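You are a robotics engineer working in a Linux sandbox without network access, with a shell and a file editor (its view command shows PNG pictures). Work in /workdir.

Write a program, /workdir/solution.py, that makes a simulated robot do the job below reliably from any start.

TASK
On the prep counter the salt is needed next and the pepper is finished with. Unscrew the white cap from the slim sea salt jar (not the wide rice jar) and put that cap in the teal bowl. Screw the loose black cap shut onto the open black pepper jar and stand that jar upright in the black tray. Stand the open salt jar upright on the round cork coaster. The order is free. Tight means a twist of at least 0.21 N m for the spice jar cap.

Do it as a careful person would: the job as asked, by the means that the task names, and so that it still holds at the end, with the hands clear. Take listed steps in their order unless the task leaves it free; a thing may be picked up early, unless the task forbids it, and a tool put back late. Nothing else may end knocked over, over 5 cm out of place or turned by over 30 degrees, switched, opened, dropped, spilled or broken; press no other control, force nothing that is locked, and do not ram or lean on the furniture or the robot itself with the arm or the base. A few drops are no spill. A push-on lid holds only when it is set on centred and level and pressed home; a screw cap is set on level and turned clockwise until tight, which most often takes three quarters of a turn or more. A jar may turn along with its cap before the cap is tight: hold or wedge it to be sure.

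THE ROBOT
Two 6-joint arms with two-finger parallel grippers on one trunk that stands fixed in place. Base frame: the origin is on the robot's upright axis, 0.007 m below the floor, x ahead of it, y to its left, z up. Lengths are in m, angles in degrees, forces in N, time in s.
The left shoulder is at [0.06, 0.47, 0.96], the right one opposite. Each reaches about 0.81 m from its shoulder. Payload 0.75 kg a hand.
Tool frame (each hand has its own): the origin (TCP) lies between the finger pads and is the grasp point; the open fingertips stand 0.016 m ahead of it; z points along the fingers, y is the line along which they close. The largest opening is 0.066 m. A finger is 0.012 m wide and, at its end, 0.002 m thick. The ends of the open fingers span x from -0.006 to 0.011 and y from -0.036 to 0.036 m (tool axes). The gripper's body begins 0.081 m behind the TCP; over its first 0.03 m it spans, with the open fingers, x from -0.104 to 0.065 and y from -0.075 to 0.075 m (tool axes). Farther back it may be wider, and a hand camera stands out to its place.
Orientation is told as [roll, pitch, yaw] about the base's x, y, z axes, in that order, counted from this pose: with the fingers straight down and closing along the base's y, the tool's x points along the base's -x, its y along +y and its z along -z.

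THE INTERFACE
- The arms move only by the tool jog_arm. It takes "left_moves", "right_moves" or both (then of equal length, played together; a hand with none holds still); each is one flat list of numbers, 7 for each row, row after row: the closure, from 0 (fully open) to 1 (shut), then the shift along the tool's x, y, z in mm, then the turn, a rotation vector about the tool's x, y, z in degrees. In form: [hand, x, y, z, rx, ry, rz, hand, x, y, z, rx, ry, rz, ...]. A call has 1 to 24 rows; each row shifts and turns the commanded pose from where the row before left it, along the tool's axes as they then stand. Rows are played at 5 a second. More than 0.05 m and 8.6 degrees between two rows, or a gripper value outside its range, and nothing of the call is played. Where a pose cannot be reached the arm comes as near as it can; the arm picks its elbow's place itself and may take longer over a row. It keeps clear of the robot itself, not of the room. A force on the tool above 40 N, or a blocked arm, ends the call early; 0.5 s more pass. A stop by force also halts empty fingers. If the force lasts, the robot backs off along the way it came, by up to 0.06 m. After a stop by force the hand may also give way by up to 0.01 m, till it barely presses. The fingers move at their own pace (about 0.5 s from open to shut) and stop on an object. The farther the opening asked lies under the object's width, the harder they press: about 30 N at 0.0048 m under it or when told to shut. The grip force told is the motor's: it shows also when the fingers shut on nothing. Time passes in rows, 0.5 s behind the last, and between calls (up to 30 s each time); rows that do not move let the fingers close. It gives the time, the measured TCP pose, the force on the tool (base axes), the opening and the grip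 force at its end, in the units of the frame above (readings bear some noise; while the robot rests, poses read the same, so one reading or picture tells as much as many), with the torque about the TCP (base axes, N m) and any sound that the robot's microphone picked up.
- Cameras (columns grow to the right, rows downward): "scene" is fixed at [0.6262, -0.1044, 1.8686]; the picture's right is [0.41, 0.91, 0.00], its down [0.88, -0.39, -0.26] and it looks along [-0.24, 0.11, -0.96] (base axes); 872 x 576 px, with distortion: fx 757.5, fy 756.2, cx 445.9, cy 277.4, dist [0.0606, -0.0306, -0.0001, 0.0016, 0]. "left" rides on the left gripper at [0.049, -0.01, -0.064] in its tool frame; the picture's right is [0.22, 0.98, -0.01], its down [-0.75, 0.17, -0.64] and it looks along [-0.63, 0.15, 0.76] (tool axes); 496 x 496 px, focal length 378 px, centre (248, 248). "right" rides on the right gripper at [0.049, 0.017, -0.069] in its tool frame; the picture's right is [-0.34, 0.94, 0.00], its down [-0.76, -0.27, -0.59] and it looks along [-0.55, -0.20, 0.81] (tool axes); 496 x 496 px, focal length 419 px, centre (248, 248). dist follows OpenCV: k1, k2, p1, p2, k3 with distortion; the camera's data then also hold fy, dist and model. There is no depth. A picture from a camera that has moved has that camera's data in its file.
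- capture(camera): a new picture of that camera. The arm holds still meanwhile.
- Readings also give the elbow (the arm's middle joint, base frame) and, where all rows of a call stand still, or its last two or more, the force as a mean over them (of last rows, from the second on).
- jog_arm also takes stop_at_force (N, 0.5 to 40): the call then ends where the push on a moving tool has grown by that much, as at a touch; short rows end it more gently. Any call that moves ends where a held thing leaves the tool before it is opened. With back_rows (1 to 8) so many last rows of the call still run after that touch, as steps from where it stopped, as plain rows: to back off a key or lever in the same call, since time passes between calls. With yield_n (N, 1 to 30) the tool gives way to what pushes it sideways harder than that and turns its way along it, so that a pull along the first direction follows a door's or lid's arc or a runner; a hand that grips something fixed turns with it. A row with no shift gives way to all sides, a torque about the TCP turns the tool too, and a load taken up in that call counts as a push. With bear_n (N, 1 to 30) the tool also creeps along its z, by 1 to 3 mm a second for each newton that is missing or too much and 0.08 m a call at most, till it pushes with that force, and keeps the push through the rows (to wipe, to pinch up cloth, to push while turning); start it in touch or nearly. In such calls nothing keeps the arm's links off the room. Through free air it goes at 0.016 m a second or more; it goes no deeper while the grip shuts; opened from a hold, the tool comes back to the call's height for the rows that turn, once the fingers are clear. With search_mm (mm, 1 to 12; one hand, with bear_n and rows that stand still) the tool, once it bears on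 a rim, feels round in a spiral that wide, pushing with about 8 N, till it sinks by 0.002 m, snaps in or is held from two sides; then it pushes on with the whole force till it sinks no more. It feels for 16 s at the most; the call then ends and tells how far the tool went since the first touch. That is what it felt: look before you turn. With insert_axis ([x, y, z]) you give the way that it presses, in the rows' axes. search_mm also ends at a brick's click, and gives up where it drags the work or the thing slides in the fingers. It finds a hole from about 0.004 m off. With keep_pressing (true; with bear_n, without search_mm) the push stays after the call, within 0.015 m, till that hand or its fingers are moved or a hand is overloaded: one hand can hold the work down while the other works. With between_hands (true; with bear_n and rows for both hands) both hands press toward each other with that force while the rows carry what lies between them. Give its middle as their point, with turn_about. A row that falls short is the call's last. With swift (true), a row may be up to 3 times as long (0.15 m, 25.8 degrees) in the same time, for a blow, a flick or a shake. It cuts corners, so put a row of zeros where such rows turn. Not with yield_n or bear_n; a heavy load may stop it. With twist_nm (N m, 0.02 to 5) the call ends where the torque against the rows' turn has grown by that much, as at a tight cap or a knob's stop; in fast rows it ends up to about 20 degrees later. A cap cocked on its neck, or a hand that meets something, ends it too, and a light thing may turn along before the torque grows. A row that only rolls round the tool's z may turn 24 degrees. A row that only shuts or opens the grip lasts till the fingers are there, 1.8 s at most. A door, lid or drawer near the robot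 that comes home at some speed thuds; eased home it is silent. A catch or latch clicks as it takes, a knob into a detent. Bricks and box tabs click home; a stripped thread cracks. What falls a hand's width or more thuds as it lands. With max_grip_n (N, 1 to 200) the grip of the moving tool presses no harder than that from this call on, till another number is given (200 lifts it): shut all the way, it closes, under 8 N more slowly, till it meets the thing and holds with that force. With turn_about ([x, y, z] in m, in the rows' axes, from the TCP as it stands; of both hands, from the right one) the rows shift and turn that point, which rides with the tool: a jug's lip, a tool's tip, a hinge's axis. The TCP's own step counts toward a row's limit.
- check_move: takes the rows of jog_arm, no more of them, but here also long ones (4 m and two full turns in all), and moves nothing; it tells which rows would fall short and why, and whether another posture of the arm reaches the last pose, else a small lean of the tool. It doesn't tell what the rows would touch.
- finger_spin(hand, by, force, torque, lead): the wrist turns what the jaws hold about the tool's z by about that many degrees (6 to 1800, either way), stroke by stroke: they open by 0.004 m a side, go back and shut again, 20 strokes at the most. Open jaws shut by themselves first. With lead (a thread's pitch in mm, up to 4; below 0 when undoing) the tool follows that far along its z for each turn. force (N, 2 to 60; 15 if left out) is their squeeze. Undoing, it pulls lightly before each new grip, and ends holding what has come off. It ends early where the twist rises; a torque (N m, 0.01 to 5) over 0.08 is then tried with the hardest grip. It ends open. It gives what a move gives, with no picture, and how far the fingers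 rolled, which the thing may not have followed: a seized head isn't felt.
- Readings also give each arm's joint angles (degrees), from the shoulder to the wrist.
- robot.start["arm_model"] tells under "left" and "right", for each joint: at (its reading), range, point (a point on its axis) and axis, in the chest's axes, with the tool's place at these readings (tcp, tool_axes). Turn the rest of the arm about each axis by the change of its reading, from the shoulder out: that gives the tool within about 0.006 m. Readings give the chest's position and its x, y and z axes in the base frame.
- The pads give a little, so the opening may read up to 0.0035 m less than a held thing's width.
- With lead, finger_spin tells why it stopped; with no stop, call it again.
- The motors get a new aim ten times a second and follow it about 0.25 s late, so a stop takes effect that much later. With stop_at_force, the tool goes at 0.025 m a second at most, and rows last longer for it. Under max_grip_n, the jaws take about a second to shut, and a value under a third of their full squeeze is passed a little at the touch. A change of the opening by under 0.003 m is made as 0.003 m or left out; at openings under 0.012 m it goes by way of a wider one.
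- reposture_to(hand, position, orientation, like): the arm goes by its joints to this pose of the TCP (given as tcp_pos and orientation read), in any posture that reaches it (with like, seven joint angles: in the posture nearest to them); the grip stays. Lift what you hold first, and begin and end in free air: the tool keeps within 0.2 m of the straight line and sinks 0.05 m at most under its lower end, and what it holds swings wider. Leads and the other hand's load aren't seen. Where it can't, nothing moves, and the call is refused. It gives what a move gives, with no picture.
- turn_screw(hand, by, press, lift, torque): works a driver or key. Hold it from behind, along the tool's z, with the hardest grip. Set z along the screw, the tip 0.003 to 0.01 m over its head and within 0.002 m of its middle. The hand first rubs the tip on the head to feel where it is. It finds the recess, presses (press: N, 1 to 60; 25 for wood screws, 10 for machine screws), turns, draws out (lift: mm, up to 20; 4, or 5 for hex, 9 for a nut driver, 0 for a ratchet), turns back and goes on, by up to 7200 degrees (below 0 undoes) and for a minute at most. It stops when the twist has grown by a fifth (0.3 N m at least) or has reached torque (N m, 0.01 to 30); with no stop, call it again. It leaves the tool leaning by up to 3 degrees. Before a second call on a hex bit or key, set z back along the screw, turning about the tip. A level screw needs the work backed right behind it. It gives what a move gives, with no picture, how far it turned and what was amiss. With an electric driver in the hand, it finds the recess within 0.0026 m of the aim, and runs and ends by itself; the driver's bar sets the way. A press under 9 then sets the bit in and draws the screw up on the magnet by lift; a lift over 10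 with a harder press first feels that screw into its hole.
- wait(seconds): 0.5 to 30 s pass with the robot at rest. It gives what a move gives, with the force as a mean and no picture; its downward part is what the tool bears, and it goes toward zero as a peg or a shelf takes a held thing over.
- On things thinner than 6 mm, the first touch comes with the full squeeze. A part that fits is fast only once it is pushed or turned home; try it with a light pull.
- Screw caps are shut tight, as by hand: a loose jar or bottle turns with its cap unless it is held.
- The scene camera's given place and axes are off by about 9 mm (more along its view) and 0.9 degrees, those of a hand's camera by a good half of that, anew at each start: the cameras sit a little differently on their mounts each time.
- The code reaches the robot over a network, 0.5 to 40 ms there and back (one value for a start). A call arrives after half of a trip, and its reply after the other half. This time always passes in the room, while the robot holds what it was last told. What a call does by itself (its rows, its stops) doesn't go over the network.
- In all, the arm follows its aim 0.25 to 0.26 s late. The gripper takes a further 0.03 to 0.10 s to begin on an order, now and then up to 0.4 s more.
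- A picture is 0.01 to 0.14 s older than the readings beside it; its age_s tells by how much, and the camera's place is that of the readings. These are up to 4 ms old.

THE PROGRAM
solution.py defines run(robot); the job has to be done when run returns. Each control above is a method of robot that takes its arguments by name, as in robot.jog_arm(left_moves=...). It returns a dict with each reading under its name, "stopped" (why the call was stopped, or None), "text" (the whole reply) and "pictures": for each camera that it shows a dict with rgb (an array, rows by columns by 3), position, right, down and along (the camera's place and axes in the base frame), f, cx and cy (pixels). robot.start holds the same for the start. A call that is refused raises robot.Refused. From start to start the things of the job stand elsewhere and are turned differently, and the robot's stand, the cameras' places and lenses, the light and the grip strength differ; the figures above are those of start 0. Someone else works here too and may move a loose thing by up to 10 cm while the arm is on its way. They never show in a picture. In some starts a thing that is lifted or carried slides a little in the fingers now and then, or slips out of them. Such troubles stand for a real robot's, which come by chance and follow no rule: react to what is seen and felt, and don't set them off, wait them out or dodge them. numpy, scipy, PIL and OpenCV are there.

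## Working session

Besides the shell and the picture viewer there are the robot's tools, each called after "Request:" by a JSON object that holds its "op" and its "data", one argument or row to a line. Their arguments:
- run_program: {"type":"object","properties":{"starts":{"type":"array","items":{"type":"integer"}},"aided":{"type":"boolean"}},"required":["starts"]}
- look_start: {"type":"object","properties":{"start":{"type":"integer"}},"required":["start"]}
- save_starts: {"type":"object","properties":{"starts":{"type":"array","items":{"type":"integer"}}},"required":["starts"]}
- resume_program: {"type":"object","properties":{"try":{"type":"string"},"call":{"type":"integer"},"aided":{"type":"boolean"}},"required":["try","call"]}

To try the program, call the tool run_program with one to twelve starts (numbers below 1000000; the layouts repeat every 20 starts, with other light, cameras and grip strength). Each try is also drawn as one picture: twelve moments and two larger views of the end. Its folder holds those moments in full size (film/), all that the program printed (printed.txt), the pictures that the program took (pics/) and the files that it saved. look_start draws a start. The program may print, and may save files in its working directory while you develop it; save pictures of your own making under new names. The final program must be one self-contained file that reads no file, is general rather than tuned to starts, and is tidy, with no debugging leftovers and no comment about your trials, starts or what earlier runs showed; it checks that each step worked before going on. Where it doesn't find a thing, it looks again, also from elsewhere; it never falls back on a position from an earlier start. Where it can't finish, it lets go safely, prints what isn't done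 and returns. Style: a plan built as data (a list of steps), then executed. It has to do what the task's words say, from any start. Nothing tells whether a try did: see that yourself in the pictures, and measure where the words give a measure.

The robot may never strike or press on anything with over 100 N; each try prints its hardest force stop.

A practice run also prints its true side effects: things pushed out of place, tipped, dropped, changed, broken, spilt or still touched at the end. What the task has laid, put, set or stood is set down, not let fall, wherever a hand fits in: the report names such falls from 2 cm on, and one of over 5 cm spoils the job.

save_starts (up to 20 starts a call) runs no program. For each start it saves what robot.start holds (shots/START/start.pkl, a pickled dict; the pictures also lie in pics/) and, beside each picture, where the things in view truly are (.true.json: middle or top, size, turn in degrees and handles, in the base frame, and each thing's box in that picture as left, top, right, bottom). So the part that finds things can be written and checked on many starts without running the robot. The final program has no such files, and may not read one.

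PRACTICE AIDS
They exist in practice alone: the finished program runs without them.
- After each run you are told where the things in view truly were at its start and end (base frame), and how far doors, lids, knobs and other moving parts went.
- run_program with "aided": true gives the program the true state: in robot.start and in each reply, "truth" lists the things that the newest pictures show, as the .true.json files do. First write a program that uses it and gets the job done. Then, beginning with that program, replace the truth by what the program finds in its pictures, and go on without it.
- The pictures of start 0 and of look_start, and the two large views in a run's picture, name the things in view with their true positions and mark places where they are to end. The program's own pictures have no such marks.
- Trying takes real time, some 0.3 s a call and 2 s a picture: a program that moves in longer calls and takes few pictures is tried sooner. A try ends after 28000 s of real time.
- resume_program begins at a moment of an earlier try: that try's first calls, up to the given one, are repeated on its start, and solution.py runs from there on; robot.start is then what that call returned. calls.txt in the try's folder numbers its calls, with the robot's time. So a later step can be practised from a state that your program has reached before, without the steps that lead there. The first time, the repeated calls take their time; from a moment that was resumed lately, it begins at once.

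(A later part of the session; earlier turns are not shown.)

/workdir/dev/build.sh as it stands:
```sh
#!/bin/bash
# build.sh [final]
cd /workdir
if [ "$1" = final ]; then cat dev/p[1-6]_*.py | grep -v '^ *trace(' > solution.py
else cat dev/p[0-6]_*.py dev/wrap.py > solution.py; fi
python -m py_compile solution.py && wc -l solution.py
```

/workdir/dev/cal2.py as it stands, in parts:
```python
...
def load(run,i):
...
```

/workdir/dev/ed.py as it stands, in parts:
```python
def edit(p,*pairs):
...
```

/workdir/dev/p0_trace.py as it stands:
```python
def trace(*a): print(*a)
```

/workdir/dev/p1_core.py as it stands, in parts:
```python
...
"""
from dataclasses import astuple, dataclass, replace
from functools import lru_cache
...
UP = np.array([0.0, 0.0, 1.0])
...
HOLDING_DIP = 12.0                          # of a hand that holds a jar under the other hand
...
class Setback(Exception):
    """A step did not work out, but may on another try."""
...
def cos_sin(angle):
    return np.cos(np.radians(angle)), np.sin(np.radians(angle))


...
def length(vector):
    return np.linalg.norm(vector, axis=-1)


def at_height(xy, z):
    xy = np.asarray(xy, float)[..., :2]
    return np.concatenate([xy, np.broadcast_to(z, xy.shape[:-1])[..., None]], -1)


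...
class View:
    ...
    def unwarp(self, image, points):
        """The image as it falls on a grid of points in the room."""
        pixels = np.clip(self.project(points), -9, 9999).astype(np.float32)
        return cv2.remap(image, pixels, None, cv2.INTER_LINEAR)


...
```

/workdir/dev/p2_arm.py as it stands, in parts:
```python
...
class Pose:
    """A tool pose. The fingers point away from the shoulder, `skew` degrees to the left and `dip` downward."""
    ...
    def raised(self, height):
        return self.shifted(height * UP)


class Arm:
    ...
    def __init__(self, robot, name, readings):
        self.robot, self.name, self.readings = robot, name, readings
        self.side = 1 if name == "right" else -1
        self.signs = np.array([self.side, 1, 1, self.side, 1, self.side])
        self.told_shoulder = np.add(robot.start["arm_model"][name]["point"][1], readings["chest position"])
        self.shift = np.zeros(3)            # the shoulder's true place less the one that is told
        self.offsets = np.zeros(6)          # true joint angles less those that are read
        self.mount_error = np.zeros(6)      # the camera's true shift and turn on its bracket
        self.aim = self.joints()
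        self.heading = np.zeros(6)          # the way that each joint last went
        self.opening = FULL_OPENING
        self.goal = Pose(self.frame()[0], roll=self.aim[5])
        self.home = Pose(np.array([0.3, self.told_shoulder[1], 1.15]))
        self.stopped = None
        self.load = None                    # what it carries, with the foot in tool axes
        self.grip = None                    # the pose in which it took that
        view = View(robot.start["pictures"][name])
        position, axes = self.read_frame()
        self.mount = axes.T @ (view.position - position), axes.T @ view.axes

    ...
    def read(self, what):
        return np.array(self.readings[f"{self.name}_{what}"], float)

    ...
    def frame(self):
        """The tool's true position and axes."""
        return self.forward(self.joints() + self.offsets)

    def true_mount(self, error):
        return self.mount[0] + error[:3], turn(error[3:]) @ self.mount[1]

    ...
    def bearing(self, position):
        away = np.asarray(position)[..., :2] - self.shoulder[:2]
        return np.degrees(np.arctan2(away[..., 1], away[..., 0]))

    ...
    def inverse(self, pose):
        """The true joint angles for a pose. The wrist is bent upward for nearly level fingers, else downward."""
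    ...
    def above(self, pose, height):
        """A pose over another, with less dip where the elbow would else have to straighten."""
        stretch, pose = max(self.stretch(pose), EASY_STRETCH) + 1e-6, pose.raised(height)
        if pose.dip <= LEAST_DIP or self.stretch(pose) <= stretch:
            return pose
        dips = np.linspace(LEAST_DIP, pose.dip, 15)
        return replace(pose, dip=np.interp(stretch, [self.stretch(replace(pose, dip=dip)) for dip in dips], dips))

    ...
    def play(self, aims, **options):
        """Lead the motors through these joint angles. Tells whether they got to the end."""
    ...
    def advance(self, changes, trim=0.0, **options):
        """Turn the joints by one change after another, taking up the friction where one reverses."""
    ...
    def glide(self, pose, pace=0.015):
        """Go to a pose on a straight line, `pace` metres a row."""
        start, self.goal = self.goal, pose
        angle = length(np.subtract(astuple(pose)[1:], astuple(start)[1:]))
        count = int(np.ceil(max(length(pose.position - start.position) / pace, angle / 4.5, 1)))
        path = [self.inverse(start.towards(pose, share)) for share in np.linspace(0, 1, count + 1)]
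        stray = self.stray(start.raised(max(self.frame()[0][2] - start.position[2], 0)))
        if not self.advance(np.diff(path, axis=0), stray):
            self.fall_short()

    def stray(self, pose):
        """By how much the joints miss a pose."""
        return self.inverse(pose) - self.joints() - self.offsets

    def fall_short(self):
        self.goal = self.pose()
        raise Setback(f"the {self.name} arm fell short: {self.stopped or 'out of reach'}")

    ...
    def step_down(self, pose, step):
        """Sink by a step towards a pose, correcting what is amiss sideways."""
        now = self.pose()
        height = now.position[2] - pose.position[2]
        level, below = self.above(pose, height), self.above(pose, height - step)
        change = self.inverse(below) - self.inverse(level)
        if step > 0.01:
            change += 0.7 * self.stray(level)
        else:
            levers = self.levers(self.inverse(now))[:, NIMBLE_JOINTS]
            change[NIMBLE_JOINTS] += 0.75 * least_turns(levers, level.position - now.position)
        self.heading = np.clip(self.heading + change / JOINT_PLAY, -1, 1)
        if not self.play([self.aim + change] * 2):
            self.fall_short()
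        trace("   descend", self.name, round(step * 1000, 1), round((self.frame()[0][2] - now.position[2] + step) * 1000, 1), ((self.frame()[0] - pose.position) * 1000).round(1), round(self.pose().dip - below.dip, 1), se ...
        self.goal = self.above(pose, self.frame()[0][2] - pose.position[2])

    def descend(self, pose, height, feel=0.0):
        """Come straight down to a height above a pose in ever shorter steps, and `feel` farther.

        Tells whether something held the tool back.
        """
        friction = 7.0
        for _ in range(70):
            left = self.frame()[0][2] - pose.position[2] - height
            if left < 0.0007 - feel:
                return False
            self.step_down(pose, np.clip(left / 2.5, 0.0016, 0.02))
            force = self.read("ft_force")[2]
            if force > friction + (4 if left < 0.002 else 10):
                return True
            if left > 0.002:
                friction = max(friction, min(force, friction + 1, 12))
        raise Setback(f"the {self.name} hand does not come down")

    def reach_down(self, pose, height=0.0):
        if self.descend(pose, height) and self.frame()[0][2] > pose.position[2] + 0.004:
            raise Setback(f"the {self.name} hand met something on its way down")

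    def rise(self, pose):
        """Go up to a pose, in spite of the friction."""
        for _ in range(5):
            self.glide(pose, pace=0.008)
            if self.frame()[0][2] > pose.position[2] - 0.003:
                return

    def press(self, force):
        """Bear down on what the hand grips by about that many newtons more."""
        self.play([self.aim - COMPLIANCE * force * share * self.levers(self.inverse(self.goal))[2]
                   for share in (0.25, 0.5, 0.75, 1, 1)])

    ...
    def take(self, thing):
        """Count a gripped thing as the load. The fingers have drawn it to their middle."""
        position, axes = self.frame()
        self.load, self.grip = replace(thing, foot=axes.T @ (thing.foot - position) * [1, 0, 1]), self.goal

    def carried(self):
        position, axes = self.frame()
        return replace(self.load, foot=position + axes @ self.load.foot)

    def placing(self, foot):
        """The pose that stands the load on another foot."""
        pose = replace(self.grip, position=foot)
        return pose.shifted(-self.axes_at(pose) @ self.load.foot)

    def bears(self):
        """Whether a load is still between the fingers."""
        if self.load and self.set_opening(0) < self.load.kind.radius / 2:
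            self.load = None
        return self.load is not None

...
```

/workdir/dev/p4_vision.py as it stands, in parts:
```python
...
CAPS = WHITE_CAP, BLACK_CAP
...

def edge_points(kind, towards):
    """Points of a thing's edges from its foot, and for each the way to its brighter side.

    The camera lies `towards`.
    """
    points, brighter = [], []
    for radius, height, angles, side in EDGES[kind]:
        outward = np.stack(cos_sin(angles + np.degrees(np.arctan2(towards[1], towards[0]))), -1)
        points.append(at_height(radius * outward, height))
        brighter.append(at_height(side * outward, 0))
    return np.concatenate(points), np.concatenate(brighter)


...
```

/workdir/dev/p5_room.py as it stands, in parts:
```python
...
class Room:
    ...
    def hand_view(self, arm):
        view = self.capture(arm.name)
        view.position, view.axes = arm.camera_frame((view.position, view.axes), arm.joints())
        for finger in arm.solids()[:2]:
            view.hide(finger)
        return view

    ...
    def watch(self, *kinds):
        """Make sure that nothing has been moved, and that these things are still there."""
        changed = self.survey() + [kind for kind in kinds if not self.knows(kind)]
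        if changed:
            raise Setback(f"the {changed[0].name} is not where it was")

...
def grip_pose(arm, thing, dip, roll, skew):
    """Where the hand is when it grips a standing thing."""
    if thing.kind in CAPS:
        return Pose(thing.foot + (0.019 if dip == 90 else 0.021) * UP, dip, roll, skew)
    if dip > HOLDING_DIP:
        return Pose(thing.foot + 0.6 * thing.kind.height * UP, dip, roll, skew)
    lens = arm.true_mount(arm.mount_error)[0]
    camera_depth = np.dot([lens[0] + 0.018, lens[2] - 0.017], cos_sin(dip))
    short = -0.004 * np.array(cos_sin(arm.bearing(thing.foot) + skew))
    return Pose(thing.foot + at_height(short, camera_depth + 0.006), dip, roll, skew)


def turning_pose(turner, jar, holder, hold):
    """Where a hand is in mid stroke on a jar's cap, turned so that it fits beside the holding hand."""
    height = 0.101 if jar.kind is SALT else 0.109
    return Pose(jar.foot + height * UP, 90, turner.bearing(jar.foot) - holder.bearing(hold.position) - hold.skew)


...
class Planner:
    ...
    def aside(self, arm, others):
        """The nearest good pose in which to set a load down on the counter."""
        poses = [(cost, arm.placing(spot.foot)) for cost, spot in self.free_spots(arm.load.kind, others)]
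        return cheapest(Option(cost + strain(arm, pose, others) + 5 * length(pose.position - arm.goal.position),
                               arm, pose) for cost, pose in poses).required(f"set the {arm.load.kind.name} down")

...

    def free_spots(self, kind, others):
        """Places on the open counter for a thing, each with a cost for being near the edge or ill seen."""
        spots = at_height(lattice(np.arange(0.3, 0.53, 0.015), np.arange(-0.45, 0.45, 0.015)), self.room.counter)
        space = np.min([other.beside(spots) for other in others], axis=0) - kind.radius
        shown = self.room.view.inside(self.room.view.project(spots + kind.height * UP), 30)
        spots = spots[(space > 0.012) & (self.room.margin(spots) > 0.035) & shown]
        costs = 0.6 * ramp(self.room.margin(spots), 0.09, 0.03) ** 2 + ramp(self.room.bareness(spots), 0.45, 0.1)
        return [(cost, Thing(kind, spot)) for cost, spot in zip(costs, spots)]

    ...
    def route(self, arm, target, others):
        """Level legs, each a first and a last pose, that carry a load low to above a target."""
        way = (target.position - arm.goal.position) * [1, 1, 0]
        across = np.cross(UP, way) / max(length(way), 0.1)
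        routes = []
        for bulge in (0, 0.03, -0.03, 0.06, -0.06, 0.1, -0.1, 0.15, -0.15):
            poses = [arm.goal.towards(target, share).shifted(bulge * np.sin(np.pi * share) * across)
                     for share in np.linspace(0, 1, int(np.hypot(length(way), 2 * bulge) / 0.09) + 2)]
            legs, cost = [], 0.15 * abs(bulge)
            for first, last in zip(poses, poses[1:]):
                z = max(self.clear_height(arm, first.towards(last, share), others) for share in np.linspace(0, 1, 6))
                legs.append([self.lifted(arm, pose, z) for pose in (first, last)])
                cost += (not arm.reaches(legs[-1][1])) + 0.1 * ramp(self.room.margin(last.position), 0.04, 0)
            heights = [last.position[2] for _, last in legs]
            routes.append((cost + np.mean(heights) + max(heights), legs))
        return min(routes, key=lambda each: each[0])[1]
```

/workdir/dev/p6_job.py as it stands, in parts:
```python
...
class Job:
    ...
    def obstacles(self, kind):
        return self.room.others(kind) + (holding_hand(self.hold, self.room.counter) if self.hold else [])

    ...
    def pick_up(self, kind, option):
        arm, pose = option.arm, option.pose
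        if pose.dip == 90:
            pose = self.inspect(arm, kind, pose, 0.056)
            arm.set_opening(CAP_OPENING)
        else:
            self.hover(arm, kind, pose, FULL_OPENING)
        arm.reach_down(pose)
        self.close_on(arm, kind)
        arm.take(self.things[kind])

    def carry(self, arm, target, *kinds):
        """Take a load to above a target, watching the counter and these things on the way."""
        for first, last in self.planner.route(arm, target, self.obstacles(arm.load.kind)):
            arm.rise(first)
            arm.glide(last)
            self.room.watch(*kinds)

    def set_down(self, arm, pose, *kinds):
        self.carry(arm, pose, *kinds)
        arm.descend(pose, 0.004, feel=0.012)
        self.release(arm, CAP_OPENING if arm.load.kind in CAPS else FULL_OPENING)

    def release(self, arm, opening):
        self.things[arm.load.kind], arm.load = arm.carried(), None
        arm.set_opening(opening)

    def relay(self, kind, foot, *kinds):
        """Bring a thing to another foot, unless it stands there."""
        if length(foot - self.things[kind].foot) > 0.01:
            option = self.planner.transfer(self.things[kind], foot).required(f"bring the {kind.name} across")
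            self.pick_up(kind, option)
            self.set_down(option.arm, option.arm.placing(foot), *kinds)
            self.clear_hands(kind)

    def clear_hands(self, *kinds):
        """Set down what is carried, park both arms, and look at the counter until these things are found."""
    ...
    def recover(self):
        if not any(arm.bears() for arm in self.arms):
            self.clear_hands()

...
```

```bash
cd /workdir && cat > dev/moved.py <<'E'
import glob,pickle,json,sys,numpy as np
for f in sys.argv[1:]:
    s=f.split('start')[1].split('/')[0]
    L=pickle.load(open(f+'/log.pkl','rb')); T0=json.load(open(f'shots/{s}/pics/000_scene.true.json'))
    T0=T0['things'] if isinstance(T0,dict) else T0
    o=[]
    for t in L[0]['truth']:
        if 'centre' in t and 'size' in t:
            d=min([np.linalg.norm(np.subtract(t['centre'],u['centre'])) for u in T0 if u['name']==t['name'] and 'centre' in u]+[9])
            if d>.003: o.append((t['name'],t['size'],round(d,3)))
    print(s,o)
E
python dev/moved.py runs/02[56]_*; ls runs/026_start27 runs/026_start27/film | head -30; tail -5 runs/026_start27/calls.txt | cut -c1-200
```

```text
11 [('kitchen timer', [0.086, 0.062, 0.018], 9), ('banana piece', [0.033, 0.033, 0.018], 9), ('banana piece', [0.033, 0.033, 0.018], 9), ('lime half', [0.046, 0.046, 0.027], 9), ('berry tray', [0.11, 0.1, 0.025], 9)]
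2 [('kitchen timer', [0.086, 0.062, 0.018], 9), ('spoon', [0.187, 0.039, 0.008], 9), ('drinking glass', [0.07, 0.066, 0.102], 9), ('berry tray', [0.11, 0.1, 0.025], 9), ('mango piece', [0.027, 0.025, 0.019], 9), ('lime half', [0.047, 0.047, 0.025], 9)]
20 [('drinking glass', [0.074, 0.071, 0.104], 9), ('dough ball', [0.041, 0.041, 0.034], 9), ('side plate', [0.168, 0.168, 0.023], 9), ('dough ball', [0.041, 0.041, 0.034], 9)]
21 [('kitchen timer', [0.086, 0.062, 0.018], 9), ('mango piece', [0.027, 0.025, 0.019], 9)]
23 [('kitchen timer', [0.086, 0.062, 0.018], 9), ('drinking glass', [0.067, 0.064, 0.106], 9), ('mango piece', [0.025, 0.023, 0.019], 9), ('lime half', [0.05, 0.05, 0.024], 9), ('berry tray', [0.11, 0.1, 0.025], 9), ('spoon', [0.187, 0.039, 0.008], 9)]
24 [('banana piece', [0.032, 0.032, 0.019], np.float64(0.049)), ('berry tray', [0.11, 0.1, 0.025], 9), ('kitchen timer', [0.086, 0.062, 0.018], 9), ('mango piece', [0.026, 0.024, 0.019], 9)]
25 [('drinking glass', [0.072, 0.069, 0.102], 9), ('lime half', [0.049, 0.049, 0.026], 9), ('dough ball', [0.039, 0.039, 0.032], 9), ('chopping board', [0.205, 0.177, 0.012], 9), ('side plate', [0.158, 0.158, 0.022], 9), ('dough ball', [0.039, 0.039, 0.032], 9), ('kitchen timer', [0.086, 0.062, 0.018], 9)]
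26 [('drinking glass', [0.07, 0.067, 0.103], 9), ('banana piece', [0.032, 0.032, 0.018], 9), ('banana piece', [0.032, 0.032, 0.018], 9)]
27 [('drinking glass', [0.073, 0.069, 0.108], 9), ('dough ball', [0.04, 0.04, 0.032], 9), ('dough ball', [0.04, 0.04, 0.032], 9), ('side plate', [0.16, 0.16, 0.022], 9)]
28 [('kitchen timer', [0.086, 0.062, 0.018], 9), ('side plate', [0.164, 0.164, 0.023], 9)]
29 [('lime half', [0.051, 0.051, 0.024], 9), ('drinking glass', [0.068, 0.065, 0.094], 9), ('orange half', [0.07, 0.07, 0.037], 9), ('chopping board', [0.236, 0.175, 0.012], 9), ('dough ball', [0.041, 0.041, 0.033], 9), ('grapefruit half', [0.088, 0.088, 0.042], 9), ('side plate', [0.166, 0.166, 0.023], 9), ('dough ball', [0.041, 0.041, 0.033], 9)]
30 [('kitchen timer', [0.086, 0.062, 0.018], 9), ('drinking glass', [0.077, 0.073, 0.102], 9), ('spoon', [0.187, 0.039, 0.008], 9), ('dough ball', [0.04, 0.04, 0.032], 9), ('lime half', [0.047, 0.047, 0.025], 9), ('side plate', [0.162, 0.162, 0.023], 9)]
runs/026_start27:
calls.txt
film
film.png
log.pkl
pics
printed.txt
solution.py

runs/026_start27/film:
00_0s.png
01_70s.png
02_124s.png
03_222s.png
04_309s.png
05_337s.png
06_368s.png
07_433s.png
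08_546s.png
09_614s.png
10_623s.png
11_647s.png
564 640.5 s jog_arm
565 644.5 s jog_arm
566 646.6 s reposture_to
567 647.3 s jog_arm
568 647.3 s capture
```

```bash
cd /workdir && python - <<'E'
exec(open('/workdir/dev/ed.py').read())
edit('p1_core.py',('from dataclasses import','from contextlib import suppress\nfrom dataclasses import'))
edit('p2_arm.py',
(('''        angle = length(np.subtract''','    def stray('),'''        stray = self.stray(start.raised(max(self.frame()[0][2] - start.position[2], 0)))
        angle = length(np.subtract(astuple(pose)[1:], astuple(start)[1:])) + length(stray)
        count = int(np.ceil(max(length(pose.position - start.position) / pace, angle / 4.5, 1)))
        path = [self.inverse(start.towards(pose, share)) for share in np.linspace(0, 1, count + 1)]
        if not self.advance(np.diff(path, axis=0), stray):
            self.fall_short()

'''),
('''correcting what is amiss sideways."""''','''correcting what is amiss sideways. Returns how far the tool sank."""'''),
(('''        self.goal = self.above(pose, self.frame()[0][2] - pose.position[2])''','    def reach_down('),
'''        self.goal = self.above(pose, self.frame()[0][2] - pose.position[2])
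        return now.position[2] - self.goal.position[2]

    def descend(self, pose, height, feel=0.0):
        """Come straight down to a height above a pose in ever shorter steps, and `feel` farther.

        Tells whether something held the tool back. The push on it is then eased.
        """
        friction, force, held_back, free_aim = 7.0, 0.0, 0.0, self.aim
        for _ in range(70):
            left = self.frame()[0][2] - pose.position[2] - height
            if left < 0.0007 - feel:
                return False
            step, near = np.clip(left / 2.5, 0.0016, 0.02), left < 0.002
            sunk = self.step_down(pose, step)
            before, force = force, self.read("ft_force")[2]
            held_back += step - sunk
            if sunk > 0.3 * step or min(before, force) < 3:
                held_back, free_aim = 0.0, self.aim
            if force > friction + (4 if near else 10) or held_back > (0.009 if near else 0.015):
                self.play([free_aim] * 2)
                return True
            if not near:
                friction = np.clip(force, friction, min(friction + 1, 12))
        raise Setback(f"the {self.name} hand does not come down")

'''),
(('    def rise(','    def press('),'''    def rise(self, pose):
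        """Go up to a pose in spite of the friction, which can even read as a force that stops the arm."""
        for _ in range(8):
            with suppress(Setback):
                self.glide(pose, pace=0.008)
                if self.frame()[0][2] > pose.position[2] - 0.003:
                    return
        self.fall_short()

'''),
('''        self.grip = None                    # the pose in which it took that
''','''        self.grip = None                    # the pose in which it took that
        self.last_look = None               # its camera's view of that, and where it then was
'''))
edit('p4_vision.py',('''def edge_points(''','''def slide(before, now):
    """How far a jar has sunk in the fingers between two looks, each a hand's view and the jar as if it had not."""
    cell, reach, strips = 0.0005, 0.032, []
    for (view, jar), low, angle in ((before, 0.0, 36), (now, reach, 60)):
        towards = view.position - jar.foot
        heights, angles = np.arange(0.045 - low, 0.0799, cell), np.arange(-angle, angle, 1.5)
        around = np.stack(cos_sin(angles + np.degrees(np.arctan2(towards[1], towards[0]))), -1)
        wall = jar.foot + at_height(jar.kind.radius * around, 0) + heights[:, None, None] * UP
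        strips.append(cv2.GaussianBlur(view.unwarp(np.sqrt(view.grey), wall), (0, 0), 1))
    return reach - cell * cv2.matchTemplate(strips[1], strips[0], cv2.TM_CCOEFF_NORMED).max(1).argmax()


def edge_points('''))
edit('p5_room.py',(('''    if dip > HOLDING_DIP:
        return Pose(thing''','def turning_pose'),'''    lens = arm.true_mount(arm.mount_error)[0]
    lowest = np.dot([lens[0] + 0.018, lens[2] - 0.017], cos_sin(dip)) + 0.006     # keeps the camera off the counter
    if dip > HOLDING_DIP:
        return Pose(thing.foot + max(0.53 * thing.kind.height, lowest + 0.008) * UP, dip, roll, skew)
    short = -0.004 * np.array(cos_sin(arm.bearing(thing.foot) + skew))
    return Pose(thing.foot + at_height(short, lowest), dip, roll, skew)


'''),
('''        poses = [(cost, arm.placing(spot.foot)) for cost, spot in self.free_spots(arm.load.kind, others)]
''','''        below = at_height(arm.carried().foot, self.room.counter)
        poses = [(cost, arm.placing(spot.foot)) for cost, spot in self.free_spots(arm.load.kind, others, below)]
'''),
('''    def free_spots(self, kind, others):''','''    def free_spots(self, kind, others, *more):'''),
('''        space = np.min(''','''        spots = np.vstack([spots, *more])
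        space = np.min('''),
('''        across = np.cross(UP, way)''','''        if length(way) < 0.005 and arm.goal.position[2] > target.position[2] - 0.005:
            return []
        across = np.cross(UP, way)'''))
edit('p6_job.py',
(('''        arm.take(self.things[kind])''','    def set_down('),'''        arm.take(self.things[kind])
        arm.last_look = None
        self.has_slid(arm)

    def has_slid(self, arm):
        """Whether a carried jar hangs lower in the fingers than at the last look; that is then allowed for."""
        if arm.load.kind in CAPS:
            return False
        look = self.room.hand_view(arm), arm.carried()
        arm.last_look = arm.last_look or look
        sunk = slide(arm.last_look, look)
        trace("slide", round(sunk * 1000, 1))
        if sunk > 0.005:
            arm.load = replace(arm.load, foot=arm.load.foot - sunk * UP @ arm.frame()[1])
            arm.last_look = look[0], arm.carried()
        return sunk > 0.005

    def carry(self, arm, target, *kinds):
        """Take a load to above a target, watching it, the counter and these things on the way."""
        for first, last in self.planner.route(arm, target, self.obstacles(arm.load.kind)):
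            for move, pose in ((arm.rise, first), (arm.glide, last)):
                move(pose)
                if self.has_slid(arm):
                    raise Setback(f"the {arm.load.kind.name} has slid in the fingers")
            self.room.watch(*kinds)

'''),
('''        if not any(arm.bears() for arm in self.arms):
            self.clear_hands()''','''        """Start afresh after a setback. A cap that is still in a hand stays there."""
        if not any(arm.bears() and arm.load.kind in CAPS for arm in self.arms):
            self.clear_hands()'''))
E
dev/build.sh; timeout 500 python dev/tplan.py
```

```text
1760 solution.py
 0 l66/-20=0.7 S[39. 14.]r12/-20=1.4 st0.531 | Bl60/0=1.2 h43 | K l36/20=1.3 | r70/0=0.7 Cr90/120=0.0 r45/20=0.5 P[ 42. -15.]l12/20=0.3 | T l30/20=1.7 t6 b3
 1 r45/0=0.6 S[36. 11.]r12/-20=1.8 st0.532 | Bl51/0=1.7 h51 | K r45/-20=0.7 | r90/-60=0.6 Cr90/155=0.0 r45/-20=0.7 P[ 36. -13.]l12/20=0.1 | T l36/20=1.3 t6 b4
 2 S[37. 6.]r12/-35=1.9 st0.568 | Bl57/0=1.4 h45 | K r45/-20=0.6 | r70/0=0.7 Cr90/120=0.0 r45/-20=0.6 P[ 39. -15.]l12/20=0.1 | T l36/20=1.7 t8 b6
 3 l45/-20=0.6 S[39. 15.]r12/-20=0.9 st0.520 | Bl63/0=0.8 h35 | K l24/20=1.0 | r90/90=0.6 Cr90/90=0.0 P[ 38. -19.]l12/20=0.3 | T l30/-20=1.9 t6 b4
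 4 r45/-20=0.5 S[30. 2.]r12/-20=2.2 st0.572 | Bl51/0=1.6 h51 | K r55/-40=1.2 | r70/-30=0.6 Cr90/155=0.0 r45/-20=0.6 P[ 36. -13.]l12/20=0.1 | T l36/-20=1.0 t5 b4
 5 r45/0=0.5 S[36. 9.]r12/-20=0.9 st0.540 | Bl63/0=0.7 h35 | K r45/0=0.6 | r70/0=0.7 Cr90/120=0.0 r45/-20=0.6 P[ 39. -15.]l12/20=0.1 | T l36/-20=1.7 t6 b4
 6 l66/0=0.9 S[33. 0.]r12/-20=2.6 st0.592 | Bl54/0=1.6 h51 | K r45/-20=0.6 | r90/90=0.6 Cr90/120=0.0 r45/-20=0.6 P[ 38. -18.]l12/20=0.2 | T r45/20=0.9 t6 b4
 7 l55/-40=0.6 S[38. 14.]r12/-20=0.9 st0.518 | Bl63/0=0.8 h35 | K r36/40=1.8 | r60/-30=0.7 Cr90/90=0.0 P[ 42. -14.]l12/20=0.3 | T l30/20=1.6 t5 b5
 8 l45/20=0.6 S[32. 18.]r12/-20=1.1 st0.457 | Bl60/0=1.0 h39 | K r24/-20=0.9 | r90/-90=0.6 Cr90/90=0.0 r45/-20=0.6 P[ 41. -15.]l12/20=0.1 | T l30/20=1.3 t6 b4
 9 r36/-20=0.8 S[30. 3.]r12/-35=1.1 st0.552 | Bl63/0=0.7 h35 | K r66/0=0.8 | r70/-30=0.7 Cr90/155=0.0 r45/-20=0.6 P[ 33. -18.]l12/20=0.1 | T l30/-20=1.2 t7 b3
10 S[39. 11.]r12/-20=1.0 st0.546 | Bl63/0=0.6 h35 | K r45/0=0.6 | r90/90=0.6 Cr90/155=0.0 r45/-20=0.6 P[ 34. -16.]l12/20=0.1 | T l30/20=1.2 t8 b4
11 l55/-20=0.6 S[38. 5.]r12/-20=2.6 st0.580 | Bl45/0=1.8 h55 | K r55/0=0.6 | r70/-30=0.7 Cr90/90=0.0 r45/-20=0.6 P[ 39. -15.]l12/20=0.1 | T l30/20=1.5 t7 b6
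12 l45/20=0.6 S[42. 15.]r12/-20=1.6 st0.539 | Bl54/0=1.4 h47 | K l45/20=0.6 | r60/-30=0.7 Cr90/120=0.0 r45/-20=0.5 P[ 41. -15.]l12/20=0.1 | T l36/-20=1.5 t6 b5
13 S[35. 9.]r12/-20=1.0 st0.539 | Bl63/0=0.8 h35 | K r24/-40=1.1 | r70/0=0.6 Cr90/90=0.0 r45/20=0.6 P[ 33. -18.]l12/20=0.1 | T l36/-20=1.7 t8 b4
14 r45/-20=0.5 S[32. 5.]r12/-20=1.7 st0.550 | Bl54/0=1.5 h47 | K r45/-20=0.6 | r60/-30=0.7 Cr90/120=0.0 r45/-20=0.6 P[ 33. -18.]l12/20=0.1 | T l36/20=1.3 t10 b10
15 l45/20=0.6 S[39. 14.]r12/-20=2.0 st0.525 | Bl42/0=1.9 h57 | K l24/20=1.0 | r50/-30=0.8 Cr90/90=0.0 P[ 43. -18.]l12/20=0.5 | T l24/-20=2.4 t11 b4
16 r45/-20=0.7 S[33. 9.]r12/-20=1.3 st0.525 | Bl63/0=1.2 h41 | K r45/20=0.6 | r50/30=1.4 Cl90/-60=0.4 r45/20=0.7 P[33. 9.]r12/-20=0.1 | T l66/-40=0.8 t13 b6
17 S[43. 13.]r12/-20=2.1 st0.564 | Bl51/0=1.6 h51 | K r36/-20=1.4 | r90/90=0.6 Cr90/90=0.0 r45/-20=0.6 P[ 36. -16.]l12/20=0.1 | T l30/20=1.3 t7 b4
18 r45/-20=0.6 S[34. 9.]r12/-20=1.9 st0.531 | Bl48/0=1.7 h53 | K r45/-20=0.6 | r90/90=0.9 Cr90/90=0.0 r45/-20=0.6 P[ 36. -16.]l12/20=0.1 | T l36/20=1.3 t11 b8
19 r45/20=0.6 S[30. -1.]r12/-20=2.2 st0.593 | Bl63/0=0.8 h35 | K r66/0=0.9 | r90/90=0.5 Cr90/155=0.0 r45/-20=0.6 P[ 39. -15.]l12/20=0.1 | T r45/20=0.9 t7 b6
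```

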